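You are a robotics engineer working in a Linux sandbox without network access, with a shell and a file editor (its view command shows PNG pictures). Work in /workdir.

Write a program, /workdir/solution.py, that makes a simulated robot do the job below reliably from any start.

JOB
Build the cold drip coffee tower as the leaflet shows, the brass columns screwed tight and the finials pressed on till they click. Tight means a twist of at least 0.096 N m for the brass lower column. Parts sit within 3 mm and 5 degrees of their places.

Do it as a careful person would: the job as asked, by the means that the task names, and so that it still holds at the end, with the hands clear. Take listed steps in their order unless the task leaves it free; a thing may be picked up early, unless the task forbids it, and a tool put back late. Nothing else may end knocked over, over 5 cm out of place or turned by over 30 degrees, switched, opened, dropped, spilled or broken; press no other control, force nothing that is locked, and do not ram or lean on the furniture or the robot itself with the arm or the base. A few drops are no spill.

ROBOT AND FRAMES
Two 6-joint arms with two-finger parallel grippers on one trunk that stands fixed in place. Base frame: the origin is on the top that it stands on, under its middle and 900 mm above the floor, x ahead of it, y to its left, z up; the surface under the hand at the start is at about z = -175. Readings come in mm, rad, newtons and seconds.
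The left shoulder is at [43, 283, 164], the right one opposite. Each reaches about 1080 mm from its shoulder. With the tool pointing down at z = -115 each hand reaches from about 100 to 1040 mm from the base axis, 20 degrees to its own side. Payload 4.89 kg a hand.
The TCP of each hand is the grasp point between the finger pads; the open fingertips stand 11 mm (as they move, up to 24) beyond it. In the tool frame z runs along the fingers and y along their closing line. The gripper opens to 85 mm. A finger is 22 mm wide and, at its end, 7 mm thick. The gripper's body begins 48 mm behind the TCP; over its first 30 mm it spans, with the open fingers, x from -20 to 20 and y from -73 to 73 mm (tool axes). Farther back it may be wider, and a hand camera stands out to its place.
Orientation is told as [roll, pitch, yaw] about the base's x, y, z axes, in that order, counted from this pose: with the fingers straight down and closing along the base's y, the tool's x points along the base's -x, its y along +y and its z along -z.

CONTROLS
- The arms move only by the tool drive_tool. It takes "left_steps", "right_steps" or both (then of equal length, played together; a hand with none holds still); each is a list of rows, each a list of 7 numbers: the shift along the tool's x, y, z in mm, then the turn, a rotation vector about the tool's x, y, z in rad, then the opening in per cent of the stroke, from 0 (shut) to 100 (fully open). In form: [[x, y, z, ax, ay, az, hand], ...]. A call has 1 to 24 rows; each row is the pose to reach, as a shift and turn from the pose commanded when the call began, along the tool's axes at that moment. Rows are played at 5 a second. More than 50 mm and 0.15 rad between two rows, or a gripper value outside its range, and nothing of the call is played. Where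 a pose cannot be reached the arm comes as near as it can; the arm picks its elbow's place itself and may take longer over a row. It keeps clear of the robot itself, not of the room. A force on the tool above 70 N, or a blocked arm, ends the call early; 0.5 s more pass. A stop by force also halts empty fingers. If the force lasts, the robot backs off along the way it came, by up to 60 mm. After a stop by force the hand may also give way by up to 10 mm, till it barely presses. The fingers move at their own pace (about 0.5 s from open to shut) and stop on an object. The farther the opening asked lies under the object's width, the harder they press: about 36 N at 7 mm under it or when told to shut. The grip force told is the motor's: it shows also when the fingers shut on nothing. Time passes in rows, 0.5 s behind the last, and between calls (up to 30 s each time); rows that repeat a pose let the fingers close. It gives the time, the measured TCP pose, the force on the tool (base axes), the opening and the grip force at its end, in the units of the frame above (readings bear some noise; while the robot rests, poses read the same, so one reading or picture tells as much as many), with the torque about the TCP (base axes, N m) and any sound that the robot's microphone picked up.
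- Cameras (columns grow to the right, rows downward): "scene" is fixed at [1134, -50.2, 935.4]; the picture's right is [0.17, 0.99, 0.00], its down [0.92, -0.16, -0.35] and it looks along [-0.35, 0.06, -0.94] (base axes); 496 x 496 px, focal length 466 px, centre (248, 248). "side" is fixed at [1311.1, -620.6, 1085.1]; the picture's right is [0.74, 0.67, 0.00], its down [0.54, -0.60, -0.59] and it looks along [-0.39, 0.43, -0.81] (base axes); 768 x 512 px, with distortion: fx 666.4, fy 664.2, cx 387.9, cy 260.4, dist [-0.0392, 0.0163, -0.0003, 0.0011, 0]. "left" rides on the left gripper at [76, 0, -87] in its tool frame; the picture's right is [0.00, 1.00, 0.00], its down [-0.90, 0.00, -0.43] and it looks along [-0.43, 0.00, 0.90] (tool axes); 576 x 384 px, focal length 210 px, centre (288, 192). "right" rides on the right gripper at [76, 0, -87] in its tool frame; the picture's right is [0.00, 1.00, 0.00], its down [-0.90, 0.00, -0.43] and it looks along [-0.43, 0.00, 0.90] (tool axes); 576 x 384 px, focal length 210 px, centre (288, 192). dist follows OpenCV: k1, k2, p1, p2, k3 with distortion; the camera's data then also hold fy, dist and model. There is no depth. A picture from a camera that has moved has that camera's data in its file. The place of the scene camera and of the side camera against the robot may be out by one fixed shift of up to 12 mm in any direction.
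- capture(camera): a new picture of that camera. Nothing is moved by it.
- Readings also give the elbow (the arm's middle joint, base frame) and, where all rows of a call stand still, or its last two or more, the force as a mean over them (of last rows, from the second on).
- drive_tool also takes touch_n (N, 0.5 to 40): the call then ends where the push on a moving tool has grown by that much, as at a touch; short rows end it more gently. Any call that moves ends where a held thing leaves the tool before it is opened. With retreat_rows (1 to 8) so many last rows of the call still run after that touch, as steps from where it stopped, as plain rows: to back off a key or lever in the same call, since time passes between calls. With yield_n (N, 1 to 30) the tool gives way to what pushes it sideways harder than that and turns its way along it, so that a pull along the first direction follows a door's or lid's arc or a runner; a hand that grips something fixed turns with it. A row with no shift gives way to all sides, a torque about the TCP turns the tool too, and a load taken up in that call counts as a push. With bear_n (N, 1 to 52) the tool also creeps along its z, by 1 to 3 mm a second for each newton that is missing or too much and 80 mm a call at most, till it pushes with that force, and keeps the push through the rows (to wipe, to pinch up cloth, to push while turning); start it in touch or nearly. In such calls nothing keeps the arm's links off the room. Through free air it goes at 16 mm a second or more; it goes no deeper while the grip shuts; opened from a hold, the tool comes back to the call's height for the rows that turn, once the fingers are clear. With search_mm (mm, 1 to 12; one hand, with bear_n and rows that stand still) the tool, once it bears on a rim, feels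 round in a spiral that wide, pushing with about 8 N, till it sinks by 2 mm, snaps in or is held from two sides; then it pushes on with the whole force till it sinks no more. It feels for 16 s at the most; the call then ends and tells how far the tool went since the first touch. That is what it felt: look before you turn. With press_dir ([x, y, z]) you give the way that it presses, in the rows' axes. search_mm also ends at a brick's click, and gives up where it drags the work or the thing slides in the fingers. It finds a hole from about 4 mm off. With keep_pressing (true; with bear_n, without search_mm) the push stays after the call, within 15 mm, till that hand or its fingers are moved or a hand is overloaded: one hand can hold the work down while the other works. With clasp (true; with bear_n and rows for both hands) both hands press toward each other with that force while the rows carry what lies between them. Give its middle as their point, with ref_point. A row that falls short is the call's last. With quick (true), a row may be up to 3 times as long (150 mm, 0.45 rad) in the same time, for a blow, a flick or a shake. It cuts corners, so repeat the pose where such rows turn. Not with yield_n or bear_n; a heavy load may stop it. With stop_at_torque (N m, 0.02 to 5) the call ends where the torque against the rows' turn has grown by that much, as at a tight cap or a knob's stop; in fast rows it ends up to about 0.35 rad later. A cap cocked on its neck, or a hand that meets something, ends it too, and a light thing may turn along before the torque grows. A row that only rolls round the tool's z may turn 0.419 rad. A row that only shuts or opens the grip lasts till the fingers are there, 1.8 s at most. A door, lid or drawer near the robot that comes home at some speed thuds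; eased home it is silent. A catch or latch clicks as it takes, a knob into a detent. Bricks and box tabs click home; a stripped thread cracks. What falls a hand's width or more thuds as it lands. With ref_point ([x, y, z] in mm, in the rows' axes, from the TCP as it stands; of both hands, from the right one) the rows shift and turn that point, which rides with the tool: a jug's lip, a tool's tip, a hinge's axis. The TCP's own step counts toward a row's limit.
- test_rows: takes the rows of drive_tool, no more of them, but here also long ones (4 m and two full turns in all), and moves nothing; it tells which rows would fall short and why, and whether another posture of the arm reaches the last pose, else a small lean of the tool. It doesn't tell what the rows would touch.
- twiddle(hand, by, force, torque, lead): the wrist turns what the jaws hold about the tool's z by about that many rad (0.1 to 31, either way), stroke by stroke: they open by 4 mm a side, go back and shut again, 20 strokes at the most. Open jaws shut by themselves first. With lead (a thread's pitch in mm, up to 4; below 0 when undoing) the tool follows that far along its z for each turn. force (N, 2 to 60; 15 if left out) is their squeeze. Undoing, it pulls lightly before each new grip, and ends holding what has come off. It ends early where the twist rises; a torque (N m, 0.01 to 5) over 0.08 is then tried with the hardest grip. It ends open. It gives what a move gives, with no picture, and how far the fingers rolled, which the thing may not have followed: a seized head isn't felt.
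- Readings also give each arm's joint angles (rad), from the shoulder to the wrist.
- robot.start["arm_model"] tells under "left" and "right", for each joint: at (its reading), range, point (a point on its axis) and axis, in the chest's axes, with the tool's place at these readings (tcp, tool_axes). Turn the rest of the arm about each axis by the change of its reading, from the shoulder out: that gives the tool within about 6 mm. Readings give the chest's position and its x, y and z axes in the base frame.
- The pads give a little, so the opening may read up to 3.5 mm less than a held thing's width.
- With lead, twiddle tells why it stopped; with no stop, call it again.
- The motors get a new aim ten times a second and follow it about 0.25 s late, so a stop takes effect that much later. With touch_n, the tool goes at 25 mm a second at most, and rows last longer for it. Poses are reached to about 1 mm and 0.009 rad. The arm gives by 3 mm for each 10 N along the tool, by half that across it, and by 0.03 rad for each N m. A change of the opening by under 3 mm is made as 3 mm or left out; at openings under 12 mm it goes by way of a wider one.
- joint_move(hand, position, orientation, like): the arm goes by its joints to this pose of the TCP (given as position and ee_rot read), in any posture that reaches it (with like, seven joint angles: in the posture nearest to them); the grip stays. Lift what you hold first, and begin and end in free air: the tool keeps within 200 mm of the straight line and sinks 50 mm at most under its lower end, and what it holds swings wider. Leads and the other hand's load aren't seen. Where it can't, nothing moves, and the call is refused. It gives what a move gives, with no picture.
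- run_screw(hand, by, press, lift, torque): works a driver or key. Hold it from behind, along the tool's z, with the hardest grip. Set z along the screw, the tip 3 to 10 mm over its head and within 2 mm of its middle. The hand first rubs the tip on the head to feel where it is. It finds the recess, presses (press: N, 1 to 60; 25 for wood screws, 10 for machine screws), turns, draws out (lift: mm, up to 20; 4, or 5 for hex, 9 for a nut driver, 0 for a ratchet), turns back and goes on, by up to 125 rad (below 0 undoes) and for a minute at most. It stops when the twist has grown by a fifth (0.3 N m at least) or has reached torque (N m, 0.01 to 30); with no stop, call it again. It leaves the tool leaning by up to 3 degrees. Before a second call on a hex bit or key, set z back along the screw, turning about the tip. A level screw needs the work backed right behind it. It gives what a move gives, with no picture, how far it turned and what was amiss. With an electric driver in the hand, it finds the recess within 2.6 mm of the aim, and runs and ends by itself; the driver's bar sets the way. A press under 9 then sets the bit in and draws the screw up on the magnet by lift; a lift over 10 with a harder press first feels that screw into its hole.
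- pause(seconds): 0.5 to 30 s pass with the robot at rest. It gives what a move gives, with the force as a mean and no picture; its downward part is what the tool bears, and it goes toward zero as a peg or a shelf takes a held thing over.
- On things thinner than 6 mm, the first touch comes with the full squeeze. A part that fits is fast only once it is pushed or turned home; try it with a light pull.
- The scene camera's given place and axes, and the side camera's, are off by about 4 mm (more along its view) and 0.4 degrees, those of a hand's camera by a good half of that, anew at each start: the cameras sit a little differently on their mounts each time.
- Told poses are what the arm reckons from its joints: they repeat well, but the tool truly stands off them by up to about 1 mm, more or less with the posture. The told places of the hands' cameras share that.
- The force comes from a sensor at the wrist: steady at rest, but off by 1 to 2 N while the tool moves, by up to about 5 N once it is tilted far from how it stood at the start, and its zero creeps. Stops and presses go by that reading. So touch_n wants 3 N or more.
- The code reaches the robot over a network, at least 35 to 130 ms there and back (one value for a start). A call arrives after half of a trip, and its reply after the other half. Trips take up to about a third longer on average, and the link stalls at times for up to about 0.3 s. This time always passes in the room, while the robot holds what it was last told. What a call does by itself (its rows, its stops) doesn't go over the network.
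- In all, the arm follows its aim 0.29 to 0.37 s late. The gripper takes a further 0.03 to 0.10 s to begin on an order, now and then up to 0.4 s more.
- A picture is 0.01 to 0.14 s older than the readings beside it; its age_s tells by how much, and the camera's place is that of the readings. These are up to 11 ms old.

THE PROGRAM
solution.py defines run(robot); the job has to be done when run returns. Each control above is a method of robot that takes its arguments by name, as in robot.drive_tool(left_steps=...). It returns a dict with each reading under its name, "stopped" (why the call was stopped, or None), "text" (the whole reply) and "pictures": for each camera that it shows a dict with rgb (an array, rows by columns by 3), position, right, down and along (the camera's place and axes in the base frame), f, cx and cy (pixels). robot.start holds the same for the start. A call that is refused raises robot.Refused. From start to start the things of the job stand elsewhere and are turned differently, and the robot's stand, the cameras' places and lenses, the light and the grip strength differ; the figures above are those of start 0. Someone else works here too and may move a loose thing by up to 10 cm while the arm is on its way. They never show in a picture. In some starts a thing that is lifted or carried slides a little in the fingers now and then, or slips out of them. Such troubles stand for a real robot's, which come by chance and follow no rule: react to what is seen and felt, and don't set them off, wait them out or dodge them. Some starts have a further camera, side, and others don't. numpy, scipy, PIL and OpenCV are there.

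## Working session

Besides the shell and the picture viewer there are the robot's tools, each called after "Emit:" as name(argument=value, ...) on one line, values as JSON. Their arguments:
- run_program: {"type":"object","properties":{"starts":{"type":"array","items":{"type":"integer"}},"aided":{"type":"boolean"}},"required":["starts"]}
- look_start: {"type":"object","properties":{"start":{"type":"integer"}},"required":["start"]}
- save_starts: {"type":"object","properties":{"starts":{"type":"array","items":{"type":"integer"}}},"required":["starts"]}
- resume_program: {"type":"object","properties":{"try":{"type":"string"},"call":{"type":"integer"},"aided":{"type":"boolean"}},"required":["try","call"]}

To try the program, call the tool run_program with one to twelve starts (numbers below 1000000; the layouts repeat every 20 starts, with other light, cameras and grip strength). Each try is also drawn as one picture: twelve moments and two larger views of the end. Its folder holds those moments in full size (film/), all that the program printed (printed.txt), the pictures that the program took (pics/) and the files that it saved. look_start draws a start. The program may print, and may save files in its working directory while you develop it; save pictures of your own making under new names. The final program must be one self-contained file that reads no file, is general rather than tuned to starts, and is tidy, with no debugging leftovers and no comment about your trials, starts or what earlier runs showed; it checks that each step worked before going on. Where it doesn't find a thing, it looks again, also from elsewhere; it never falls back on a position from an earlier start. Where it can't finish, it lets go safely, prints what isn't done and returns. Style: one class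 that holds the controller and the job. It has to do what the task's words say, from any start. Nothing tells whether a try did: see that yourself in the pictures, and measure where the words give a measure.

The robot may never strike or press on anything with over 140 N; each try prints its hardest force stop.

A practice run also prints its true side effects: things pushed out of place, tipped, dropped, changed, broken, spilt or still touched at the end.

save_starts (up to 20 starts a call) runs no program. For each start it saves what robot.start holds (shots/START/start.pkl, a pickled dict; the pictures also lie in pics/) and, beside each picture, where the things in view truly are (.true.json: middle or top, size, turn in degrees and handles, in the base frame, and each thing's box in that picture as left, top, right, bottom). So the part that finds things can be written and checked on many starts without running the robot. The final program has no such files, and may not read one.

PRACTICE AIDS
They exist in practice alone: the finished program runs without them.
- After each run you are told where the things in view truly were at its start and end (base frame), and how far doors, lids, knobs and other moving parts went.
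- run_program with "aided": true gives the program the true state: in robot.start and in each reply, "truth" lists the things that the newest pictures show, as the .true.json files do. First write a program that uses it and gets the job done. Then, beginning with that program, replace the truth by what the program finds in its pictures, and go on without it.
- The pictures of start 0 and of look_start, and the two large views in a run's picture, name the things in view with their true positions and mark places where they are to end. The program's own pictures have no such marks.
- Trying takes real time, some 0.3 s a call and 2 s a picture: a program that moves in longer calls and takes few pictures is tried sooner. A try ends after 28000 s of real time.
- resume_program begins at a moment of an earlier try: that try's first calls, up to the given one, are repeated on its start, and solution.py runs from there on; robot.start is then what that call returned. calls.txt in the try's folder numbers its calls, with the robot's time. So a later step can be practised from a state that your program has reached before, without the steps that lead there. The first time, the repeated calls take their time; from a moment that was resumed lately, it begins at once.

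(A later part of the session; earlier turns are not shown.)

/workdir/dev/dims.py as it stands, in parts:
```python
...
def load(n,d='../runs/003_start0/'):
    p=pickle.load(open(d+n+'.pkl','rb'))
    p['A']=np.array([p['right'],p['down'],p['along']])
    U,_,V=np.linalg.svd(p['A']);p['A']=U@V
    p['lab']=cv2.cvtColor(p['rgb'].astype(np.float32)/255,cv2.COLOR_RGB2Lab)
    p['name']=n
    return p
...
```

```bash
cd /workdir; cat dev/p3_robot.py
```

```text
# ---------------------------------------------------------------- the job

LENS = np.array([75.7, 0.0, -87.4])
LENS_AXES = np.array([[0, 1, 0], [-0.90264, 0, -0.43039], [-0.43039, 0, 0.90264]])
LENS_BOX = ((52, -24, -110), (102, 24, -62))
STROKE = 85.0
SIDE = {"left": 1, "right": -1}
TWIST = 0.16
THREAD_PITCH = 1.15
TRUSTED = 0.55


def handling(hand, width, depth, entry, release=10.0, offset=0.0, push=12.0):
    """width, depth: what the fingers span and how far under the part's top their tips go;
    entry: how high over its seat the part can first touch; release: how far the fingers open;
    offset: the grip's distance from the part's axis; push: the force that may seat it."""
    return Record(hand=hand, width=width, depth=depth, entry=entry, release=release,
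                  offset=offset, push=push)


HANDLING = {
    "brass column": handling("right", 17.6, 55, 12),
    "carafe": handling("left", 42, 10, 7),
    "funnel": handling("right", 47, 9, 9, release=8),
    "shelf": handling("left", 26, 9, 21, release=8, offset=28.0),
    "cup": handling("left", 54, 22, 11),
    "filter": handling("right", 12, 12, 47, release=4),
    "spreader": handling("right", 14, 12, 7),
    "black column": handling("right", 17.6, 50, 14),
    "finial": handling("right", 18.6, 16, 10),
    "chamber": handling("left", 59, 22, 11),
    "valve": handling("left", 11.6, 14, 58, release=5),
    "lid": handling("right", 18, 12, 7),
}

# Each step: the part, the earlier steps that carry it (0 is the base), its height over their
# undersides, and which of the three column places it takes, if any.
LEAFLET = (
    [("brass column", [0], 20, k) for k in range(3)]
    + [("carafe", [0], 20, None), ("funnel", [4], 57, None), ("shelf", [1, 2, 3], 95, None),
       ("cup", [6], -2, None), ("filter", [7], 13, None), ("spreader", [7], 53, None)]
    + [("black column", [6], 8, k) for k in range(3)]
    + [("shelf", [10, 11, 12], 80, None)]
    + [("finial", [13], 8, k) for k in range(3)]
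    + [("chamber", [13], -2, None), ("valve", [17], 13, None), ("lid", [17], 64, None)]
)


def tool_down(yaw, pitch=0.0):
    return spin(yaw) @ turn([0, pitch, 0]) @ TOOL_DOWN


def clearance(p, R, opening, posts):
    """The least gap between a downward hand and upright posts, given as (x, y, radius, top)."""
    if not len(posts):
        return np.inf
    posts = np.array(posts)
    local = (posts[:, [0, 1, 3]] - p) @ R
    boxes = np.concatenate([finger_boxes(opening), [LENS_BOX]])[:, :, None]
    aside = np.maximum(np.maximum(boxes[:, 0] - local, local - boxes[:, 1])[..., :2], 0)
    return np.maximum(np.linalg.norm(aside, axis=2) - posts[:, 2],
                      4 * (local[:, 2] - boxes[:, 1, :, 2])).min()


def posts_of(items):
    """Upright posts (x, y, radius, top) that hold the things."""
    posts = []
    for item in items:
        for piece in item.shape.pieces:
            for r, z in piece.section[piece.section[:, 0] > 0]:
                x, y, top = item.p + item.R @ (piece.at + z * UP)
                posts.append((x, y, r, top))
    return posts


class TowerBuilder:
    """Drives the two arms and builds the tower."""

    def __init__(self, robot):
        self.robot = robot
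        self.state = robot.start
        self.aim = {hand: self.pose(hand) for hand in SIDE}
        self.opening = {hand: STROKE for hand in SIDE}
        self.mount = {hand: np.zeros(6) for hand in SIDE}
        self.table_z = TABLE_Z
        self.loose = []
        self.tower = []
        self.rim = []

    # ------------------------------------------------------------ moving

    def pose(self, hand):
        R = Rotation.from_euler("xyz", self.state[hand + "_ee_rot"]).as_matrix() @ TOOL_DOWN
        return np.array(self.state[hand + "_position"], float), R

    def width(self, hand):
        return self.state[hand + "_gripper_width"]

    def drive(self, hand, stops, opening=None, pace=45.0, hold=0, **options):
        """Moves through poses (p, R) in straight lines. Returns why it stopped early, or None."""
        if opening is not None:
            self.opening[hand] = float(np.clip(opening, 0, STROKE))
        path, (p0, R0) = [], self.aim[hand]
        for p, R in stops:
            swing = Rotation.from_matrix(R0.T @ R).as_rotvec()
            n = int(max(1, np.ceil(np.linalg.norm(p - p0) / pace), np.ceil(np.linalg.norm(swing) / 0.145)))
            path += [(p0 + (p - p0) * k / n, R0 @ turn(swing * k / n)) for k in range(1, n + 1)]
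            p0, R0 = p, R
        path += path[-1:] * hold
        while path:
            part, path = path[:24], path[24:]
            p0, R0 = self.aim[hand]
            rows = [[*((p - p0) @ R0).tolist(), *Rotation.from_matrix(R0.T @ R).as_rotvec().tolist(),
                     100 * self.opening[hand] / STROKE] for p, R in part]
            self.state = self.robot.drive_tool(**{hand + "_steps": rows}, **options)
            self.aim[hand] = part[-1]
            here, turned = self.pose(hand)
            astray = np.linalg.norm(here - part[-1][0]) > 3
            if self.state["stopped"] or "bear_n" in options or astray:
                self.aim[hand] = here, turned
                return self.state["stopped"]
        return None

    def shift(self, hand, by, **options):
        p, R = self.aim[hand]
        return self.drive(hand, [(p + by, R)], **options)

    def grip(self, hand, opening):
        self.drive(hand, [self.aim[hand]], opening)

    def travel(self, hand, p, R, over, **options):
        """Goes to a pose by way of the height over, turning the wrist through its middle."""
        start, start_R = self.aim[hand]
        level = max(over, min(start[2], p[2]))
        first, last = (np.append(q[:2], max(q[2], level)) for q in (start, p))
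        halfway = (heading(start_R @ TOOL_DOWN) + heading(R @ TOOL_DOWN)) / 2
        stops = [(first, start_R)] if first[2] > start[2] + 1 else []
        if abs(heading(start_R @ TOOL_DOWN) - halfway) > 1.2:
            stops.append(((first + last) / 2, tool_down(halfway)))
        stops.append((last, R))
        if last[2] > p[2]:
            stops.append((p, R))
        return self.drive(hand, stops, **options)

    def skyline(self):
        """The height of the tallest thing on the table."""
        return max([self.table_z + 125] + [item.p[2] + item.shape.height for item in self.tower])

    def park(self, hand):
        p = np.array([660.0, SIDE[hand] * 430.0, 120.0])
        if np.linalg.norm(self.aim[hand][0] - p) > 5:
            self.travel(hand, p, tool_down(0), self.skyline() + 50)

    # ------------------------------------------------------------ seeing

    def look(self, hand):
        """A picture by the hand's camera, with the gripper covered and the tool's pose."""
        view = make_view(self.robot.capture(camera=hand)["pictures"][hand], self.mount[hand])
        view.R = view.told_axes.T @ LENS_AXES
        view.p = view.told_eye - view.R @ LENS
        for low, high in finger_boxes(self.width(hand)):
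            cover(view, grid(*zip(low, high)) @ view.R.T + view.p)
        return view

    def look_from(self, hand, eye, yaw=0.0, pitch=0.0):
        R = tool_down(yaw, pitch)
        p = eye - R @ LENS
        self.travel(hand, p, R, min(self.skyline() + 40, max(p[2], self.aim[hand][0][2])),
                    opening=STROKE, hold=1)
        return self.look(hand)

    def lookouts(self, hand):
        """Camera places from which to search the table, the hand's own side first."""
        height = max(self.table_z + 340, self.skyline() + 150)
        return [np.array([x, SIDE[hand] * y, height])
                for x, y in ((660, 310), (720, 400), (660, 60), (560, 450), (780, 200), (500, 250))]

    def find_base(self, hand):
        for eye in self.lookouts(hand)[2:] + self.lookouts(hand)[:2]:
            view = self.look_from(hand, eye)
            found = detect(view, "base", self.table_z, eye + [50, 0, 0], 240, 3)
            if found and found[0].trust > TRUSTED:
                return found[0], view
        raise RuntimeError("the base is not to be seen")

    def calibrate(self, hand):
        """Finds the base, and from several views of it how the hand's camera sits."""
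        base, view = self.find_base(hand) if not self.tower else (self.tower[0], None)
        views = [] if view is None else [view]
        side = SIDE[hand]
        plan = [(0, 0, -60, 330)] * (view is None) + [
            (side * -1.1, 0, -25, 185), (0, 0.3, -65, 200), (0, -0.5, -120, 190), (side * 1.1, 0, -25, 185)]
        for yaw, pitch, back, height in plan:
            views.append(self.look_from(hand, base.p + back * radial(yaw) + height * UP, yaw, pitch))
        base = track(views[-1], base)

        def scene(x):
            item = moved(base, x[6:9], spin(x[9]))
            return [(remounted(view, x[:6]), item) for view in views]

        spread = [2.5] * 3 + [0.005] * 3 + [5, 5, 3 if not self.tower else 0.7, 0.05]
        x, share = solve(scene, spread, reaches=(6, 4, 3, 2, 1.5, 1.5))
        print(hand, "calibrated", x.round(4), share)
        self.mount[hand] = x[:6]
        base = scene(x)[0][1]
        if not self.tower:
            self.table_z = base.p[2]
            self.tower = [base]

    def wanted(self, hand):
        """How many things of each kind the hand has still to fetch."""
        kinds = [step[0] for step in LEAFLET[len(self.tower) - 1:] if HANDLING[step[0]].hand == hand]
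        return {kind: kinds.count(kind) for kind in kinds}

    def survey(self, hand, eye):
        """Looks for all that the hand has still to fetch, and notes where it stands."""
        view = self.look_from(hand, eye)
        for item in self.tower:
            self.cover_thing(view, item)
        wanted, seen = self.wanted(hand), []
        found = [item for kind, count in wanted.items()
                 for item in detect(view, kind, self.table_z, eye + [50, 0, 0], 230, count + 3)]
        for item in sorted(found, key=lambda item: -item.trust - item.shape.height / 1000):
            if item.trust > 0.45 and wanted[item.kind]:
                item = rated(view, item)
                if item.trust > 0.45:
                    wanted[item.kind] -= 1
                    seen.append(item)
                    self.cover_thing(view, item)
        self.loose = [item for item in self.loose if HANDLING[item.kind].hand != hand] + seen
        print("survey", hand, [(i.kind, i.p[:2].round(1).tolist(), round(float(i.trust), 2)) for i in seen])
        if hand == "right":
            self.note_rim(view)

    def cover_thing(self, view, item):
        for piece in item.shape.pieces:
            cover(view, np.vstack([ring(r, z, 16) for r, z in piece.section]) @ item.R.T
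                  + item.p + item.R @ piece.at)

    def note_rim(self, view):
        """Notes the rim of the green tray, which stands in the way of low grips."""
        green = cv2.inRange(view.hsv, (62, 0.12, 0.3), (140, 0.55, 1))
        blobs, _ = cv2.findContours(green, cv2.RETR_EXTERNAL, cv2.CHAIN_APPROX_NONE)
        self.rim = []
        if blobs:
            uv = cv2.convexHull(max(blobs, key=cv2.contourArea))[:, 0]
            rays = np.column_stack([(uv - view.centre) / view.f, np.ones(len(uv))]) @ view.axes
            top = self.table_z + 14
            corners = view.eye + rays * (top - view.eye[2]) / rays[:, 2:]
            for a, b in zip(corners, np.roll(corners, 1, axis=0)):
                if np.linalg.norm(a - b) > 1:
                    self.rim += [(x, y, 7.0, top) for x, y, _ in line(a, b)[0]]

    def find(self, hand, kind):
        """A loose thing of this kind, the one nearest to the base."""
        for eye in [None] + self.lookouts(hand):
            if eye is not None:
                self.survey(hand, eye)
            known = [item for item in self.loose if item.kind == kind]
            if known:
                return min(known, key=lambda item: np.linalg.norm(item.p - self.tower[0].p))
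        raise RuntimeError(f"no {kind} is to be seen")

    # ------------------------------------------------------------ taking a part

    def grasps(self, item):
        """Tool poses (p, R) that grip the thing from above."""
        how = HANDLING[item.kind]
        top = item.p + (item.shape.height - how.depth + finger_reach(how.width)) * UP
        if not how.offset:
            return [(top, tool_down(yaw)) for yaw in np.radians(np.arange(-90, 90, 5))]
        gaps = heading(item.R) + THIRD * (np.arange(3) + 0.5)
        return [(top + how.offset * radial(gap), tool_down(wrap(gap + np.pi / 2, np.pi))) for gap in gaps]

    def best_grasp(self, item, opening, posts, yaw=0.0):
        def merit(grasp):
            swing = abs(heading(grasp[1] @ TOOL_DOWN) - yaw)
            return min(clearance(*grasp, opening, posts), 10.0) - 2 * swing

        return max(self.grasps(item), key=merit)

    def pick(self, hand, kind):
        """Takes a part and lifts it. Returns the part as it lies in the tool's frame."""
        how = HANDLING[kind]
        opening = how.width + 15
        for _ in range(5):
            item = self.find(hand, kind)
            self.loose = [other for other in self.loose if other is not item]
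            posts = posts_of(self.loose + self.tower) + self.rim
            p, R = self.best_grasp(item, opening, posts)
            near = [top for x, y, r, top in posts if np.hypot(x - p[0], y - p[1]) < r + 75]
            hover = max(near + [item.p[2] + item.shape.height + 12]) + 15 + finger_reach(opening)
            self.travel(hand, np.append(p[:2], hover), R, self.skyline() + 45, opening=opening, hold=1)
            view = self.look(hand)
            item = track(view, item, others=self.loose)
            print("pick", kind, item.p.round(1), round(float(item.trust), 2), "yaw", round(heading(R @ TOOL_DOWN), 2), "clear", round(clearance(p, R, opening, posts), 1))
            if item.trust < TRUSTED:
                self.loose = [other for other in self.loose if HANDLING[other.kind].hand != hand]
                continue
            p, R = self.best_grasp(item, opening, posts, heading(R @ TOOL_DOWN))
            self.drive(hand, [(np.append(p[:2], hover), R), (p + (how.depth + 6) * UP, R)], pace=30)
            if not self.drive(hand, [(p, R)], pace=5, touch_n=5):
                self.grip(hand, 0)
                print("  width", self.width(hand))
                if abs(self.width(hand) - how.width) < 4:
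                    return thing(kind, (item.p - p) @ R, R.T @ item.R)
                self.grip(hand, opening)
            self.drive(hand, [(np.append(p[:2], hover), R)])
            self.loose = [other for other in self.loose if HANDLING[other.kind].hand != hand]
        raise RuntimeError(f"the {kind} could not be gripped")

    # ------------------------------------------------------------ putting it in place

    def seat(self, step):
        """The part of a step as it is to stand."""
        kind, carriers, height, place = step
        under = [self.tower[k] for k in carriers]
        p = np.mean([item.p for item in under], axis=0) + height * UP
        if len(under) == 3:
            bearings = [np.arctan2(*(item.p - p)[1::-1]) for item in under]
            return thing(kind, p, spin(np.angle(np.exp(3j * np.array(bearings)).sum()) / 3))
        if place is None:
            return thing(kind, p)
        return thing(kind, p + under[0].R @ column_places()[place])

    def refresh(self, view, carriers):
        """Measures anew the parts that are to carry the next one. Returns the least trust."""
        trusts = []
        for k in carriers:
            others = self.tower[:k] + self.tower[k + 1:]
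            item, share = settle(view, best_shift(view, self.tower[k], level_shifts(4, 1.0), others=others)[0],
                                 level_freedoms(self.tower[k]), others)
            print("  carrier", item.kind, item.p.round(1), (item.p - self.tower[k].p)[:2].round(1), round(heading(item.R), 3), round(share, 2))
            trusts.append(share)
            if share > 0.4:
                self.tower[k] = item
        return min(trusts)

    def measure_held(self, view, held):
        """The held part in the tool's frame, as the view shows it."""
        x, y, z = view.R.T
        item = thing(held.kind, view.p + view.R @ held.p, view.R @ held.R)
        shifts = grid(np.arange(-5, 5.1, 1.0), [0.0], np.arange(-6, 10.1, 1.0)) @ view.R.T
        item, score = best_shift(view, item, shifts)
        none = np.zeros(3)
        freedoms = [(*2 * x, *none), (*0.5 * y, *none), (*2 * z, *none), (*none, *0.02 * y)]
        if held.shape.period:
            freedoms += [(*none, *0.03 * z), (*none, *0.01 * x)]
        item, share = settle(view, item, freedoms)
        self.cover_thing(view, item)
        new = thing(held.kind, (item.p - view.p) @ view.R, view.R.T @ item.R)
        print("  held", new.p.round(1), "was", held.p.round(1), "tilt", np.degrees(Rotation.from_matrix(new.R @ held.R.T).as_rotvec()).round(1), round(score, 2), round(share, 2))
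        return new

    def placing_pose(self, held, seat, yaw):
        """The tool pose, near this yaw, that brings the held part to its seat."""
        R = tool_down(yaw)
        if held.shape.period:
            R = spin(wrap(heading(seat.R) - heading(R @ held.R), held.shape.period)) @ R
        return seat.p - R @ held.p, R

    def place(self, hand, step, held):
        kind, carriers = step[:2]
        how, posts = HANDLING[kind], posts_of([t for k, t in enumerate(self.tower) if k not in carriers])
        seat = self.seat(step)
        poses = [self.placing_pose(held, seat, yaw) for yaw in np.radians(np.arange(-60, 61, 5))]
        p, R = max(poses, key=lambda pose: min(clearance(*pose, how.width + how.release, posts), 12.0)
                   - 2 * abs(heading(pose[1] @ TOOL_DOWN)))
        hang = p[2] - seat.p[2]
        top = max(item.p[2] + item.shape.height for item in self.tower)
        hover = max(top + 15, seat.p[2] + how.entry + 40) + hang
        stop = self.travel(hand, np.append(p[:2], hover), R, self.skyline() + 20 + hang, pace=35, hold=1)
        print("place", kind, stop, self.width(hand), "yaw", round(heading(R @ TOOL_DOWN), 2), "clear", round(clearance(p, R, how.width + how.release, posts), 1))
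        view = self.look(hand)
        held = self.measure_held(view, held)
        self.refresh(view, carriers)
        seat = self.seat(step)
        p, R = self.placing_pose(held, seat, heading(R @ TOOL_DOWN))
        self.aim[hand] = view.p, view.R
        self.drive(hand, [(np.append(p[:2], hover), R), (p + (how.entry + 5) * UP, R)], pace=30)
        if how.entry > 25:
            self.drive(hand, [(p + 8 * UP, R)], pace=5, touch_n=4)
        stop = self.drive(hand, [(p - 4 * UP, R)], pace=2, touch_n=4)
        print("  touch", bool(stop), (self.pose(hand)[0] - p).round(1), self.state[hand + "_wrist_force"])
        if kind == "brass column":
            for _ in range(3):
                self.state = self.robot.twiddle(hand=hand, by=25, force=20, torque=TWIST, lead=THREAD_PITCH)
                print("  twiddle", self.state["text"].split("\n")[-3:], (self.pose(hand)[0] - p).round(1))
                if self.state["stopped"]:
                    break
            self.aim[hand] = self.pose(hand)
        else:
            self.drive(hand, [self.aim[hand]], hold=4, bear_n=45 if kind == "finial" else how.push)
            print("  bear", (self.pose(hand)[0] - p).round(1), self.state[hand + "_wrist_force"], self.state["text"].split("\n")[-2:])
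            self.drive(hand, [self.aim[hand]], hold=2)
            print("  rest", (self.pose(hand)[0] - p).round(1), self.state[hand + "_wrist_force"])
        self.grip(hand, how.width + how.release)
        self.tower.append(seat)
        self.drive(hand, [(np.append(self.aim[hand][0][:2], seat.p[2] + seat.shape.height + 50), self.aim[hand][1])], pace=15)

    def build(self):
        for hand in ("right", "left") if not self.tower else ():
            self.park("left" if hand == "right" else "right")
            self.calibrate(hand)
        while len(self.tower) <= len(LEAFLET):
            step = LEAFLET[len(self.tower) - 1]
            hand = HANDLING[step[0]].hand
            self.park("left" if hand == "right" else "right")
            self.place(hand, step, self.pick(hand, step[0]))
        for hand in SIDE:
            self.park(hand)


def run(robot):
    TowerBuilder(robot).build()
```

```bash
cd /workdir; cat runs/006_start0/printed.txt | head -250; ls runs/006_start0 runs/006_start0/pics | head -100
```

```text
right calibrated [-8.891e-01 -1.989e-01 -8.837e-01  1.200e-03 -1.600e-03 -4.000e-04
 -6.991e-01  6.410e-02  8.254e-01  1.100e-03] 0.9052783803326103
left calibrated [ 1.8931e+00  1.8160e-01 -1.6951e+00 -1.4000e-03  3.2000e-03 -4.4000e-03
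 -1.7647e+00  8.0000e-03  1.2500e-02 -5.9000e-03] 0.902491103202847
--- step 1 call 23 t 41.1 real 56 cpu 3
survey right [('brass column', [604.5, -424.7], 0.91), ('brass column', [604.9, -254.8], 0.89), ('black column', [674.5, -424.9], 0.9), ('funnel', [731.5, -371.0], 0.94), ('brass column', [604.6, -339.7], 0.84), ('black column', [674.7, -339.8], 0.82), ('finial', [640.7, -294.9], 0.85), ('spreader', [819.8, -340.2], 0.83), ('finial', [749.7, -250.0], 0.83), ('filter', [819.5, -425.2], 0.81), ('finial', [689.7, -292.9], 0.82), ('black column', [674.8, -254.8], 0.74), ('lid', [819.3, -255.4], 0.8)]
pick brass column [ 604.7 -254.9 -170.2] 0.85 yaw 0.0 clear 23.9
  width 17.9
      #31 drive_tool ['stopped in row 4 (right hand): the held thing left the tool; the commanded pose is now the measured one']
place brass column stopped in row 4 (right hand): the held thing left the tool; the commanded pose is now the measured one 0.0 yaw 0.0 clear inf
  held [-0.2 -1.  94.2] was [ 0.   0.  85.1] tilt [-0.  0.  0.] 0.26 0.3
  carrier base [ 669.6  -47.7 -174.2] [ 0.6 -0.4] 0.875 0.88
  touch False [ 0.3 -0.2 -4.8] [0.6, 0.4, 0.9]
      #35 twiddle ['fingers rolled: 0.0', 'strokes: 0', 'stopped: the jaws are shut, and hold nothing']
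  twiddle ['fingers rolled: 0.0', 'strokes: 0', 'stopped: the jaws are shut, and hold nothing'] [ 0.3 -0.2 -4.8]
--- step 2 call 37 t 65.0 real 99 cpu 5
pick brass column [ 604.5 -340.1 -170.2] 0.86 yaw 0.0 clear 24.0
  width 17.9
place brass column None 17.9 yaw 0.0 clear 69.7
  held [-0.3 -0.  84.9] was [ 0.   0.  85.1] tilt [-0.  -0.2 -0. ] 0.74 0.9
  carrier base [ 669.1  -47.9 -174.2] [-0.5 -0.1] 0.874 0.87
      #46 drive_tool ['stopped in row 9 (right hand): the force on the tool changed by as much as was asked; the commanded pose now l']
  touch True [ 0.3 -0.5  2.8] [-0.1, 0.2, 0.7]
      #47 twiddle ['fingers rolled: 17.977', 'strokes: 7']
  twiddle ['chest axes: [[1.0, 0.0, 0.0], [0.0, 1.0, 0.0], [0.0, 0.0, 1.0]]', 'fingers rolled: 17.977', 'strokes: 7'] [ 0.3 -0.9 -1.4]
      #48 twiddle ['fingers rolled: 0.663', 'strokes: 2', 'stopped: the twist at the wrist rose to the torque asked for']
  twiddle ['fingers rolled: 0.663', 'strokes: 2', 'stopped: the twist at the wrist rose to the torque asked for'] [ 0.5 -0.1 -1.5]
--- step 3 call 50 t 167.6 real 264 cpu 5
pick brass column [ 604.5 -424.7 -170.2] 0.87 yaw 0.0 clear 46.4
  width 17.9
place brass column None 17.9 yaw 0.0 clear 40.2
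  held [ 1.   0.1 84.4] was [ 0.   0.  85.1] tilt [ 0. -0.  0.] 0.82 0.94
  carrier base [ 668.9  -47.9 -174.2] [-0.1 -0. ] 0.878 0.94
      #59 drive_tool ['stopped in row 9 (right hand): the force on the tool changed by as much as was asked; the commanded pose now l']
  touch True [ 0.2 -0.2  3.1] [0.0, 0.4, 0.6]
      #60 twiddle ['fingers rolled: 18.151', 'strokes: 7']
  twiddle ['chest axes: [[1.0, 0.0, 0.0], [0.0, 1.0, 0.0], [0.0, 0.0, 1.0]]', 'fingers rolled: 18.151', 'strokes: 7'] [-0.1 -0.3 -0.6]
      #61 twiddle ['fingers rolled: 0.506', 'strokes: 2', 'stopped: the twist at the wrist rose to the torque asked for']
  twiddle ['fingers rolled: 0.506', 'strokes: 2', 'stopped: the twist at the wrist rose to the torque asked for'] [-0.1 -0.3 -0.6]
--- step 4 call 64 t 272.5 real 432 cpu 5
survey left [('carafe', [640.2, 337.3], 0.91), ('shelf', [661.7, 196.0], 0.96), ('shelf', [812.9, 296.8], 0.93), ('cup', [715.3, 332.8], 0.88), ('chamber', [774.5, 158.8], 0.84), ('valve', [846.9, 155.1], 0.85)]
pick carafe [ 640.7  337.  -170.2] 0.67 yaw 0.0 clear 41.0
  width 42.2
place carafe None 42.2 yaw -0.17 clear 7.2
  held [ 1.   0.  72.9] was [ 0.   0.  77.2] tilt [-0.  1.  0.] 0.65 0.72
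  carrier base [ 668.7  -48.1 -174.2] [-0.2 -0.2] 0.879 0.91
      #75 drive_tool ['stopped in row 7 (left hand): the force on the tool changed by as much as was asked; the commanded pose now li']
  touch True [ 1.1 -0.2  4.2] [0.3, 0.1, 2.4]
  bear [ 1.1 -0.3  4.1] [-2.7, 2.0, 10.7] ['chest position: [0.1, -0.0, 164.1]', 'chest axes: [[1.0, 0.0, 0.0002], [0.0, 1.0, 0.0], [-0.0002, 0.0, 1.0]]']
  rest [ 1.2 -0.3  4.1] [-2.5, 1.9, 10.3]
--- step 5 call 80 t 302.4 real 489 cpu 8
pick funnel [ 731.6 -370.7 -170.2] 0.96 yaw 0.17 clear 11.9
  width 45.6
place funnel None 45.6 yaw -0.17 clear 10.2
  held [-0.1  0.  33.2] was [ 0.   0.  32.5] tilt [ 0.   0.4 -0. ] 0.79 0.95
  carrier carafe [ 669.7  -48.5 -154.2] [ 1.  -0.4] 0.0 0.8
      #89 drive_tool ['stopped in row 10 (right hand): the force on the tool changed by as much as was asked; the commanded pose now ']
  touch True [ 0.  -0.5  0.1] [0.1, -0.6, 0.6]
  bear [ 0.8  0.1 -0.5] [-1.1, -0.3, 12.3] ['chest position: [0.1, -0.0, 164.1]', 'chest axes: [[1.0, 0.0, 0.0003], [0.0, 1.0, 0.0], [-0.0003, 0.0, 1.0]]']
  rest [ 0.8  0.1 -0.5] [-0.7, -0.3, 12.3]
--- step 6 call 94 t 327.5 real 539 cpu 8
pick shelf [ 661.6  195.7 -158.2] 0.95 yaw 0.46 clear 51.1
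  width 23.9
place shelf None 23.9 yaw 0.35 clear 70.6
  held [ -0.2 -27.7  24.5] was [ -0.  -28.   22.8] tilt [ 0.1 -0.   0.8] 0.53 0.81
  carrier brass column [ 706.     1.3 -154.2] [-2.  3.] 0.0 0.0
  carrier brass column [ 609.4  -38.2 -154.2] [-0.6 -0.6] 0.0 0.81
  carrier brass column [ 689.6 -104.4 -154.2] [-0.2 -0.2] 0.0 0.98
      #103 drive_tool ['stopped in row 15 (left hand): the force on the tool changed by as much as was asked; the commanded pose now l']
  touch True [ 0.8 -0.5 -0.2] [0.1, -0.7, 0.7]
  bear [ 1.  -0.5 -2.5] [0.4, 1.6, 9.5] ['chest position: [0.1, -0.0, 164.1]', 'chest axes: [[1.0, 0.0, 0.0002], [0.0, 1.0, 0.0], [-0.0002, 0.0, 1.0]]']
  rest [ 0.9 -0.5 -2.8] [0.5, 1.3, 9.4]
--- step 7 call 107 t 348.7 real 583 cpu 9
pick cup [ 714.8  332.7 -170.2] 0.79 yaw 0.0 clear 79.7
  width 52.8
place cup None 52.8 yaw 0.0 clear 65.0
  held [-2.  -0.1 58.4] was [ 0.   0.  57.2] tilt [-0.  -0.7  0. ] 0.85 0.89
  carrier shelf [669.8 -47.7 -59.2] [0.8 0.4] 0.885 0.53
  touch False [ 0.7 -0.6 -3.8] [1.0, -0.7, 2.0]
  bear [ 1.   0.1 -5.3] [0.5, 1.0, 11.3] ['chest position: [0.1, -0.0, 164.1]', 'chest axes: [[1.0, 0.0, 0.0002], [0.0, 1.0, 0.0], [-0.0002, 0.0, 1.0]]']
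  rest [ 1.   0.1 -5.3] [0.6, 0.7, 11.1]
--- step 8 call 121 t 375.0 real 637 cpu 9
pick filter [ 819.5 -424.9 -170.2] 0.69 yaw 0.0 clear 40.0
  width 12.2
place filter None 12.2 yaw 0.0 clear 40.1
  held [-1.9  0.  44.6] was [ 0.   0.  44.2] tilt [-0.  -0.1  0. ] 0.9 0.75
  carrier cup [671.1 -42.3 -61.2] [1.3 5.3] 0.0 0.49
      #130 drive_tool ['stopped in row 4 (right hand): the force on the tool changed by as much as was asked; the commanded pose now l']
      #131 drive_tool ['stopped in row 3 (right hand): the force on the tool changed by as much as was asked; the commanded pose now l']
  touch True [ 0.4 -0.8 42. ] [-0.4, 0.3, 0.7]
  bear [ 2.  -0.2 40.3] [0.9, 1.1, 11.2] ['chest position: [0.1, -0.0, 164.1]', 'chest axes: [[1.0, 0.0, 0.0003], [0.0, 1.0, 0.0], [-0.0003, 0.0, 1.0]]']
  rest [ 2.  -0.2 40.3] [0.6, 1.1, 11.0]
--- step 9 call 135 t 397.3 real 690 cpu 9
pick spreader [ 819.6 -340.  -170.2] 0.79 yaw 0.0 clear 26.8
  width 14.1
place spreader None 14.1 yaw 0.0 clear 77.2
  held [-0.1  0.  35.8] was [ 0.   0.  35.2] tilt [-0.  0.  0.] 0.78 0.84
  carrier cup [674.9 -42.4 -61.2] [ 3.8 -0.1] 0.0 0.39
      #144 drive_tool ['stopped in row 8 (right hand): the force on the tool changed by as much as was asked; the commanded pose now l']
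  touch True [ 1.1 -0.4  1.3] [0.0, 0.0, 0.6]
  bear [ 2.1  0.  -1. ] [0.7, 1.9, 11.9] ['chest position: [0.1, -0.0, 164.1]', 'chest axes: [[1.0, 0.0, 0.0003], [0.0, 1.0, 0.0], [-0.0003, 0.0, 1.0]]']
  rest [ 2.1  0.  -1.1] [1.0, 1.8, 11.8]
--- step 10 call 148 t 419.1 real 744 cpu 10
pick black column [ 674.6 -254.9 -170.2] 0.93 yaw 0.0 clear 24.0
  width 17.9
place black column None 17.9 yaw 0.44 clear 12.1
  held [-0.4 -0.  69.6] was [ 0.   0.  71.1] tilt [ 0.  -0.1 -0. ] 0.81 0.95
  carrier shelf [669.6 -47.7 -59.2] [-0.2 -0.1] 0.881 0.55
  touch False [ 0.  -1.2 -4.5] [0.1, -0.1, 0.0]
  bear [  1.   -0.6 -21.8] [-0.6, 0.2, 5.8] ['chest position: [0.1, -0.0, 164.1]', 'chest axes: [[1.0, 0.0, 0.0001], [0.0, 1.0, 0.0], [-0.0001, 0.0, 1.0]]']
  rest [  1.   -0.5 -22.2] [-0.1, 0.6, 5.2]
      #160 drive_tool ['heard: thud']
--- step 11 call 161 t 443.2 real 793 cpu 10
pick black column [ 674.2 -339.7 -170.2] 0.95 yaw 0.0 clear 24.1
  width 17.9
place black column None 17.9 yaw 0.0 clear 23.1
  held [-1.9 -0.  72.3] was [ 0.   0.  71.1] tilt [ 0.  -0.1 -0. ] 0.79 0.93
  carrier shelf [667.4 -48.4 -59.2] [-2.2 -0.7] 0.883 0.54
      #170 drive_tool ['stopped in row 8 (right hand): the force on the tool changed by as much as was asked; the commanded pose now l']
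  touch True [ 1.2 -0.2  8.7] [0.8, 0.7, -0.3]
  bear [ 1.2 -0.3 -0.7] [0.6, 0.4, 11.1] ['chest position: [0.1, -0.0, 164.1]', 'chest axes: [[1.0, 0.0, 0.0002], [0.0, 1.0, 0.0], [-0.0002, 0.0, 1.0]]']
  rest [ 1.2 -0.3 -0.7] [1.0, 0.1, 11.1]
--- step 12 call 174 t 467.2 real 848 cpu 10
pick black column [ 674.4 -424.7 -170.2] 0.94 yaw 0.0 clear 110.3
  width 17.9
place black column None 17.9 yaw -0.35 clear 12.0
  held [-1.5  0.  72. ] was [ 0.   0.  71.1] tilt [ 0.  -0.1 -0. ] 0.79 0.91
  carrier shelf [669.7 -48.6 -59.2] [ 2.4 -0.2] 0.875 0.53
      #183 drive_tool ['stopped in row 12 (right hand): the force on the tool changed by as much as was asked; the commanded pose now ']
  touch True [-0.2 -0.1  0.1] [0.2, 0.3, 1.3]
  bear [ 0.3  0.3 -0.1] [-3.0, -0.1, 11.1] ['chest position: [0.1, -0.0, 164.1]', 'chest axes: [[1.0, 0.0, 0.0002], [0.0, 1.0, 0.0], [-0.0002, 0.0, 1.0]]']
  rest [ 0.3  0.3 -0.1] [-3.2, 0.1, 10.9]
--- step 13 call 188 t 494.9 real 913 cpu 10
pick shelf [ 812.9  297.  -158.2] 0.95 yaw 0.46 clear 68.1
  width 23.9
place shelf None 23.9 yaw 0.36 clear 54.6
  held [  0.5 -27.7  23.6] was [ -0.  -28.   22.8] tilt [ 0.4  0.5 -0.8] 0.5 0.82
  carrier black column [703.7  -5.4 -51.2] [-4. -4.] 0.0 0.0
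  carrier black column [606.7 -41.2 -51.2] [-1.5 -2.6] 0.0 0.84
  carrier black column [ 687.6 -105.7  -51.2] [-2.8 -0.8] 0.0 0.3
      #197 drive_tool ['stopped in row 7 (left hand): the force on the tool changed by as much as was asked; the commanded pose now li']
  touch True [ 0.2 -0.3 18.3] [0.6, -0.2, 0.5]
  bear [ 0.6 -0.5 14.2] [0.4, -0.1, 8.6] ['chest position: [0.1, -0.0, 164.1]', 'chest axes: [[1.0, 0.0, 0.0002], [0.0, 1.0, 0.0], [-0.0002, 0.0, 1.0]]']
  rest [ 0.4 -0.6 14.1] [0.3, 0.1, 8.3]
--- step 14 call 202 t 518.6 real 974 cpu 11
pick finial [ 749.6 -249.8 -170.2] 0.85 yaw -0.79 clear 10.2
  width 18.6
place finial None 18.6 yaw 0.26 clear 9.4
  held [ 2.7  0.  27.5] was [ 0.   0.  28.4] tilt [ 0.  -0.4  0. ] 0.85 0.97
  carrier shelf [664.6 -48.3  28.8] [-3.7  0.9] 0.902 0.16
  touch False [ 0.8 -0.2 -4.1] [0.0, -0.1, 0.1]
  bear [  0.6  -0.2 -33.9] [0.2, -0.1, 0.5] ['chest position: [0.1, -0.0, 164.1]', 'chest axes: [[1.0, 0.0, 0.0], [0.0, 1.0, 0.0], [0.0, 0.0, 1.0]]']
  rest [  0.5  -0.3 -33.9] [0.4, -0.4, 0.3]
      #214 drive_tool ['heard: thud']
--- step 15 call 215 t 540.6 real 1024 cpu 11
pick finial [ 689.6 -292.8 -170.2] 0.86 yaw 0.0 clear 31.0
  width 18.6
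place finial None 18.6 yaw 0.35 clear 9.6
  held [ 1.1  0.  26.4] was [ 0.   0.  28.4] tilt [-0.  -0.6 -0. ] 0.75 1.0
  carrier shelf [670.9 -45.9  28.8] [2.7 3.3] 0.894 0.27
      #224 drive_tool ['stopped in row 7 (right hand): the force on the tool changed by as much as was asked; the commanded pose now l']
  touch True [ 0.9 -0.7  7.4] [0.3, 0.2, 0.8]
  bear [4.9 1.5 4.7] [-1.3, 1.4, 41.4] ['chest position: [-0.0, -0.0, 164.1]', 'chest axes: [[1.0, 0.0, 0.0009], [0.0, 1.0, 0.0], [-0.0009, 0.0, 1.0]]']
  rest [5.1 1.3 4.6] [-0.7, 0.4, 41.5]
      #227 drive_tool ['heard: thud']
--- step 16 call 228 t 562.8 real 1097 cpu 11
pick finial [ 640.5 -294.7 -170.2] 0.88 yaw 0.0 clear 51.8
  width 18.6
place finial None 18.6 yaw 0.0 clear 9.5
  held [-0.8 -0.  28.9] was [ 0.   0.  28.4] tilt [ 0.  -0.6  0. ] 0.77 0.94
  carrier shelf [665.4 -47.   28.8] [-2.8  2.2] 0.894 0.2
      #237 drive_tool ['stopped in row 8 (right hand): the force on the tool changed by as much as was asked; the commanded pose now l']
  touch True [ 0.6 -0.9  4. ] [-0.7, -0.7, 1.4]
  bear [4.9 1.2 2.1] [0.9, 0.4, 41.3] ['chest position: [-0.0, -0.0, 164.1]', 'chest axes: [[1.0, 0.0, 0.001], [0.0, 1.0, -0.0001], [-0.001, 0.0001, 1.0]]']
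  rest [5.  1.3 2.1] [0.9, 0.5, 41.1]
      #240 drive_tool ['heard: thud']
--- step 17 call 242 t 587.5 real 1166 cpu 12
pick chamber [ 775.1  159.1 -170.2] 0.82 yaw 0.0 clear 63.6
  width 57.8
place chamber None 57.8 yaw 0.0 clear 81.0
  held [ 0.2  0.  67.3] was [ 0.   0.  67.1] tilt [-0.  0. -0.] 0.81 0.84
  carrier shelf [670.8 -54.7  28.8] [ 2.5 -5.6] 0.889 0.36
  touch False [-0.3 -0.2 -4. ] [0.9, -0.2, 1.4]
  bear [  1.1   0.2 -16.4] [0.2, 1.2, 7.2] ['chest position: [0.1, -0.0, 164.1]', 'chest axes: [[1.0, 0.0, 0.0001], [0.0, 1.0, 0.0], [-0.0001, 0.0, 1.0]]']
  rest [  1.2   0.1 -16.8] [1.3, 0.9, 6.0]
      #254 drive_tool ['heard: thud']
--- step 18 call 255 t 610.7 real 1222 cpu 12
pick valve [ 847.2  154.7 -170.2] 0.86 yaw 0.0 clear 125.2
  width 12.2
place valve None 12.2 yaw 0.0 clear 47.0
  held [ 1.   0.  52.3] was [ 0.   0.  53.2] tilt [0.  0.9 0. ] 0.83 0.82
  carrier chamber [663.  -49.5  26.8] [-5.3 -0.3] 0.0 0.39
  touch False [ 0.6 -0.6 -3.7] [1.2, 0.3, 1.2]
  bear [  0.6  -0.5 -20.3] [0.8, 0.2, 0.3] ['chest position: [0.1, -0.0, 164.1]', 'chest axes: [[1.0, 0.0, 0.0], [0.0, 1.0, 0.0], [0.0, 0.0, 1.0]]']
  rest [  0.6  -0.5 -20.3] [0.8, 0.1, 0.7]
--- step 19 call 270 t 639.4 real 1274 cpu 12
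pick lid [ 819.5 -254.7 -170.2] 0.79 yaw 0.0 clear 18.5
  width 17.9
place lid None 17.9 yaw 0.0 clear 87.9
  held [-0.7  0.  38.1] was [ 0.   0.  37.6] tilt [-0.   0.2 -0. ] 0.64 0.92
  carrier chamber [665.4 -49.3  26.8] [-2.8 -0.1] 0.0 0.35
  touch False [ 0.8  0.2 -4.2] [0.2, 0.4, 0.0]
  bear [  0.8   0.1 -29.5] [-0.1, 0.3, 0.1] ['chest position: [0.1, -0.0, 164.1]', 'chest axes: [[1.0, 0.0, 0.0], [0.0, 1.0, 0.0], [0.0, 0.0, 1.0]]']
  rest [  0.8   0.1 -29.3] [-0.1, 0.3, 0.2]
      #282 drive_tool ['heard: thud']
--- end call 284 real 1311
runs/006_start0:
calls.txt
film
film.png
log.pkl
pics
printed.txt
solution.py
state107.pkl
state121.pkl
state135.pkl
state148.pkl
state161.pkl
state174.pkl
state188.pkl
state202.pkl
state215.pkl
state228.pkl
state23.pkl
state242.pkl
state255.pkl
state270.pkl
state37.pkl
state50.pkl
state64.pkl
state80.pkl
state94.pkl

runs/006_start0/pics:
000_left.json
000_left.png
000_right.json
000_right.png
000_scene.json
000_scene.png
000_side.json
000_side.png
003_right.json
003_right.png
006_right.json
006_right.png
008_right.json
008_right.png
011_right.json
011_right.png
013_right.json
013_right.png
017_left.json
017_left.png
020_left.json
020_left.png
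022_left.json
022_left.png
025_left.json
025_left.png
027_left.json
027_left.png
031_right.json
031_right.png
034_right.json
034_right.png
040_right.json
040_right.png
049_right.json
049_right.png
056_right.json
056_right.png
066_right.json
066_right.png
072_right.json
072_right.png
084_left.json
084_left.png
086_left.json
086_left.png
092_left.json
092_left.png
102_right.json
102_right.png
108_right.json
108_right.png
118_left.json
118_left.png
123_left.json
123_left.png
132_left.json
132_left.png
137_left.json
137_left.png
147_right.json
147_right.png
153_right.json
153_right.png
162_right.json
162_right.png
168_right.json
168_right.png
176_right.json
176_right.png
182_right.json
```

View /workdir/start0/pics/000_scene.png

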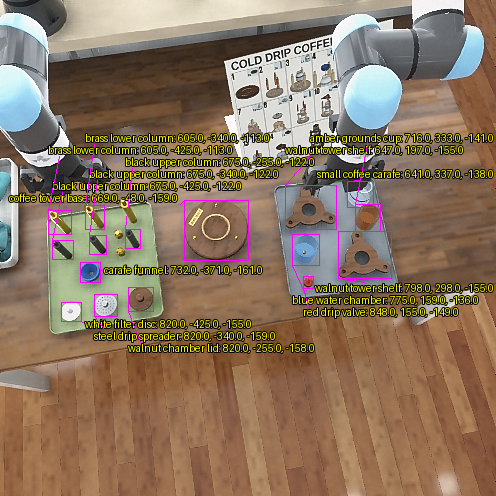

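View /workdir/start0/pics/000_side.png

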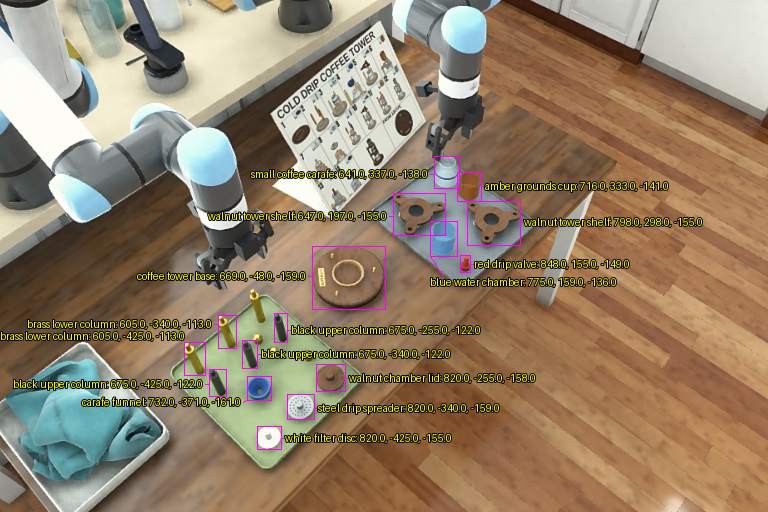

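```bash
cd /workdir; python3 -c "
import pickle,numpy as np
st,log=pickle.load(open('runs/006_start0/log.pkl','rb'))
print(st.keys())
for n,name,kw,r in log:
    if n in (27,28,29,30,31,32,33,46,47,48,49,50,60,61):
        print('=====',n,name,{k:(v if 'steps' not in k else np.round(v,2).tolist()[-3:]) for k,v in kw.items()})
        print('\n'.join(l for l in r['text'].split('\n') if not l.startswith(('left','chest','right_elbow'))))
print(log[46][3].keys())
"; head -70 runs/006_start0/calls.txt
```

```text
dict_keys(['stopped', 'text', 't', 'left_position', 'left_ee_rot', 'left_wrist_force', 'left_ft_torque', 'left_gripper_width', 'left_gripper_force', 'left_joint angles', 'left_elbow', 'right_position', 'right_ee_rot', 'right_wrist_force', 'right_ft_torque', 'right_gripper_width', 'right_gripper_force', 'right_joint angles', 'right_elbow', 'chest position', 'chest axes', 'truth', 'pictures', 'arm_model'])
===== 27 capture {'camera': 'right'}
taken
===== 28 drive_tool {'right_steps': [[0.13, -0.14, 0.0, 0.0, 0.0, 0.0, 38.35], [0.13, -0.14, 20.13, 0.0, 0.0, 0.0, 38.35]]}
t: 47.6
right_position: [604.8, -254.6, -24.2]
right_ee_rot: [0.0, -0.001, -0.002]
right_wrist_force: [0.1, 0.2, -0.1]
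right_ft_torque: [-0.03, 0.0, 0.02]
right_gripper_width: 32.3
right_gripper_force: 0.1
right_joint angles: [0.058, 0.532, 0.0, 1.96, 2.496, 1.573, 0.059]
right joints allow a turn about the tool's z of: [2.967, -2.967]
===== 29 drive_tool {'right_steps': [[0.0, 0.0, 51.62, 0.0, 0.0, 0.0, 38.35], [0.0, 0.0, 56.31, 0.0, 0.0, 0.0, 38.35], [0.0, 0.0, 61.0, 0.0, 0.0, 0.0, 38.35]], 'touch_n': 5}
t: 51.0
right_position: [604.8, -254.5, -84.8]
right_ee_rot: [-0.002, -0.001, -0.002]
right_wrist_force: [0.5, 0.0, 0.4]
right_ft_torque: [0.0, 0.07, 0.01]
right_gripper_width: 32.3
right_gripper_force: 0.0
right_joint angles: [0.058, 0.663, 0.0, 1.969, 2.634, 1.573, 0.059]
right joints allow a turn about the tool's z of: [2.967, -2.967]
===== 30 drive_tool {'right_steps': [[0.0, 0.0, 0.0, 0.0, 0.0, 0.0, 0.0]]}
t: 52.1
right_position: [604.8, -254.6, -84.7]
right_ee_rot: [0.0, -0.003, -0.002]
right_wrist_force: [0.6, -0.1, 0.3]
right_mean force: [0.56, -0.08, 0.35]
right_ft_torque: [0.0, 0.05, 0.01]
right_gripper_width: 17.9
right_gripper_force: 35.4
right_joint angles: [0.058, 0.661, 0.0, 1.969, 2.635, 1.573, 0.059]
right joints allow a turn about the tool's z of: [2.967, -2.967]
===== 31 drive_tool {'right_steps': [[-102.67, 253.62, -92.33, 0.0, 0.0, 0.0, 0.0], [-102.67, 253.62, -68.0, 0.0, 0.0, 0.0, 0.0], [-102.67, 253.62, -68.0, 0.0, 0.0, 0.0, 0.0]]}
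t: 53.5
right_position: [604.2, -254.7, 18.5]
right_ee_rot: [-0.002, -0.003, -0.002]
right_wrist_force: [0.3, 0.1, -0.7]
right_ft_torque: [-0.01, 0.05, 0.0]
right_gripper_width: 0.0
right_gripper_force: 29.0
right_joint angles: [0.058, 0.449, 0.0, 1.941, 2.395, 1.573, 0.059]
right joints allow a turn about the tool's z of: [2.967, -2.967]
stopped in row 4 (right hand): the held thing left the tool; the commanded pose is now the measured one
===== 32 capture {'camera': 'right'}
taken
===== 33 drive_tool {'right_steps': [[-92.84, 228.32, 32.82, -0.0, 0.0, -0.0, 0.0], [-103.16, 253.69, 36.46, -0.0, 0.0, -0.0, 0.0], [-103.09, 253.71, 62.39, -0.0, 0.0, -0.0, 0.0]]}
t: 56.6
right_position: [707.9, -0.3, -43.4]
right_ee_rot: [-0.002, -0.001, -0.002]
right_wrist_force: [0.3, 0.2, 0.7]
right_ft_torque: [-0.02, 0.02, 0.02]
right_gripper_width: 0.0
right_gripper_force: 28.8
right_joint angles: [0.401, 0.918, 0.0, 1.258, 2.178, 1.573, 0.401]
right joints allow a turn about the tool's z of: [2.618, -3.316]
===== 46 drive_tool {'right_steps': [[0.0, 0.0, 17.18, 0.0, 0.0, 0.0, 0.0], [0.0, 0.0, 19.09, 0.0, 0.0, 0.0, 0.0], [0.0, 0.0, 21.0, 0.0, 0.0, 0.0, 0.0]], 'touch_n': 4}
t: 82.0
right_position: [610.0, -38.0, -66.5]
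right_ee_rot: [-0.002, -0.003, 0.0]
right_wrist_force: [-0.1, 0.2, 0.7]
right_ft_torque: [-0.05, 0.02, 0.01]
right_gripper_width: 17.9
right_gripper_force: 35.6
right_joint angles: [0.407, 0.77, 0.0, 1.648, 2.419, 1.574, 0.407]
right joints allow a turn about the tool's z of: [2.618, -3.316]
stopped in row 9 (right hand): the force on the tool changed by as much as was asked; the commanded pose now lies on the row's line, as far along as the tool got
===== 47 twiddle {'hand': 'right', 'by': 25, 'force': 20, 'torque': 0.16, 'lead': 1.15}
t: 143.4
right_position: [610.0, -38.4, -70.7]
right_ee_rot: [-0.005, -0.003, -2.269]
right_wrist_force: [0.6, -0.1, 0.4]
right_mean force: [0.35, 0.05, 0.26]
right_ft_torque: [0.0, 0.08, 0.03]
right_gripper_width: 27.7
right_gripper_force: 0.1
right_joint angles: [0.405, 0.778, 0.0, 1.642, 2.416, 1.569, 2.674]
fingers rolled: 17.977
strokes: 7
===== 48 twiddle {'hand': 'right', 'by': 25, 'force': 20, 'torque': 0.16, 'lead': 1.15}
t: 164.7
right_position: [610.2, -37.6, -70.8]
right_ee_rot: [-0.002, 0.007, 1.087]
right_wrist_force: [0.0, -0.1, 0.1]
right_mean force: [0.02, 0.18, 0.04]
right_ft_torque: [0.01, -0.02, 0.01]
right_gripper_width: 27.7
right_gripper_force: 0.2
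right_joint angles: [0.408, 0.78, 0.0, 1.639, 2.416, 1.576, -0.679]
fingers rolled: 0.663
strokes: 2
stopped: the twist at the wrist rose to the torque asked for
===== 49 drive_tool {'right_steps': [[0.0, 0.0, 0.0, 0.0, 0.0, 0.0, 32.47]]}
t: 165.7
right_position: [610.2, -37.6, -70.8]
right_ee_rot: [-0.002, 0.007, 1.087]
right_wrist_force: [0.4, 0.1, 0.1]
right_mean force: [0.0, 0.17, 0.01]
right_ft_torque: [-0.03, 0.03, 0.0]
right_gripper_width: 27.7
right_gripper_force: 0.1
right_joint angles: [0.408, 0.78, 0.0, 1.639, 2.416, 1.576, -0.679]
right joints allow a turn about the tool's z of: [3.665, -2.269]
===== 50 drive_tool {'right_steps': [[0.39, -0.11, -55.08, 0.0, 0.0, 0.0, 32.47], [0.48, -0.14, -68.85, 0.0, 0.0, 0.0, 32.47], [0.58, -0.17, -82.62, 0.0, 0.0, 0.0, 32.47]]}
t: 167.6
right_position: [609.9, -37.4, 12.2]
right_ee_rot: [-0.002, 0.005, 1.088]
right_wrist_force: [0.3, 0.0, -0.3]
right_ft_torque: [0.0, 0.02, 0.0]
right_gripper_width: 27.7
right_gripper_force: 0.1
right_joint angles: [0.408, 0.644, 0.0, 1.616, 2.257, 1.576, -0.679]
right joints allow a turn about the tool's z of: [3.665, -2.269]
===== 60 twiddle {'hand': 'right', 'by': 25, 'force': 20, 'torque': 0.16, 'lead': 1.15}
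t: 246.3
right_position: [690.7, -104.5, -70.4]
right_ee_rot: [0.002, -0.016, -2.44]
right_wrist_force: [0.1, -0.3, 0.1]
right_mean force: [0.09, -0.19, 0.12]
right_ft_torque: [0.03, 0.0, 0.01]
right_gripper_width: 27.7
right_gripper_force: 0.0
right_joint angles: [0.276, 0.84, 0.0, 1.508, 2.334, 1.58, 2.716]
fingers rolled: 18.151
strokes: 7
===== 61 twiddle {'hand': 'right', 'by': 25, 'force': 20, 'torque': 0.16, 'lead': 1.15}
t: 267.3
right_position: [690.7, -104.5, -70.4]
right_ee_rot: [0.004, 0.007, 1.105]
right_wrist_force: [0.5, -0.3, 0.3]
right_mean force: [0.41, -0.1, 0.45]
right_ft_torque: [0.04, 0.08, 0.0]
right_gripper_width: 27.7
right_gripper_force: 0.0
right_joint angles: [0.274, 0.838, 0.0, 1.515, 2.346, 1.573, -0.831]
fingers rolled: 0.506
strokes: 2
stopped: the twist at the wrist rose to the torque asked for
dict_keys(['stopped', 'text', 't', 'left_position', 'left_ee_rot', 'left_wrist_force', 'left_mean force', 'left_ft_torque', 'left_gripper_width', 'left_gripper_force', 'left_joint angles', 'left_elbow', 'right_position', 'right_ee_rot', 'right_wrist_force', 'right_mean force', 'right_ft_torque', 'right_gripper_width', 'right_gripper_force', 'right_joint angles', 'right_elbow', 'chest position', 'chest axes', 'fingers rolled', 'strokes', 'truth', 'pictures'])
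1 2.0 s drive_tool
2 4.1 s drive_tool
3 4.2 s capture
4 9.3 s drive_tool
5 9.4 s capture
6 12.2 s drive_tool
7 12.3 s capture
8 14.9 s drive_tool
9 15.0 s capture
10 18.2 s drive_tool
11 18.3 s capture
12 21.3 s drive_tool
13 24.6 s drive_tool
14 24.8 s capture
15 27.7 s drive_tool
16 27.8 s capture
17 30.6 s drive_tool
18 30.7 s capture
19 33.3 s drive_tool
20 33.4 s capture
21 36.6 s drive_tool
22 36.7 s capture
23 41.1 s drive_tool
24 42.8 s drive_tool
25 42.9 s capture
26 46.3 s drive_tool
27 46.4 s capture
28 47.6 s drive_tool
29 51.0 s drive_tool
30 52.1 s drive_tool
31 53.5 s drive_tool
32 53.6 s capture
33 56.6 s drive_tool
34 59.7 s drive_tool
35 61.9 s twiddle
36 63.1 s drive_tool
37 65.0 s drive_tool
38 67.8 s drive_tool
39 67.9 s capture
40 69.1 s drive_tool
41 72.5 s drive_tool
42 73.6 s drive_tool
43 77.5 s drive_tool
44 77.7 s capture
45 79.5 s drive_tool
46 82.0 s drive_tool
47 143.4 s twiddle
48 164.7 s twiddle
49 165.7 s drive_tool
50 167.6 s drive_tool
51 170.6 s drive_tool
52 170.7 s capture
53 171.9 s drive_tool
54 175.2 s drive_tool
55 176.4 s drive_tool
56 180.6 s drive_tool
57 180.7 s capture
58 182.5 s drive_tool
59 184.9 s drive_tool
60 246.3 s twiddle
61 267.3 s twiddle
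62 268.2 s drive_tool
63 270.1 s drive_tool
64 272.5 s drive_tool
65 275.1 s drive_tool
66 275.3 s capture
67 279.7 s drive_tool
68 279.8 s capture
69 281.1 s drive_tool
70 282.6 s drive_tool
```

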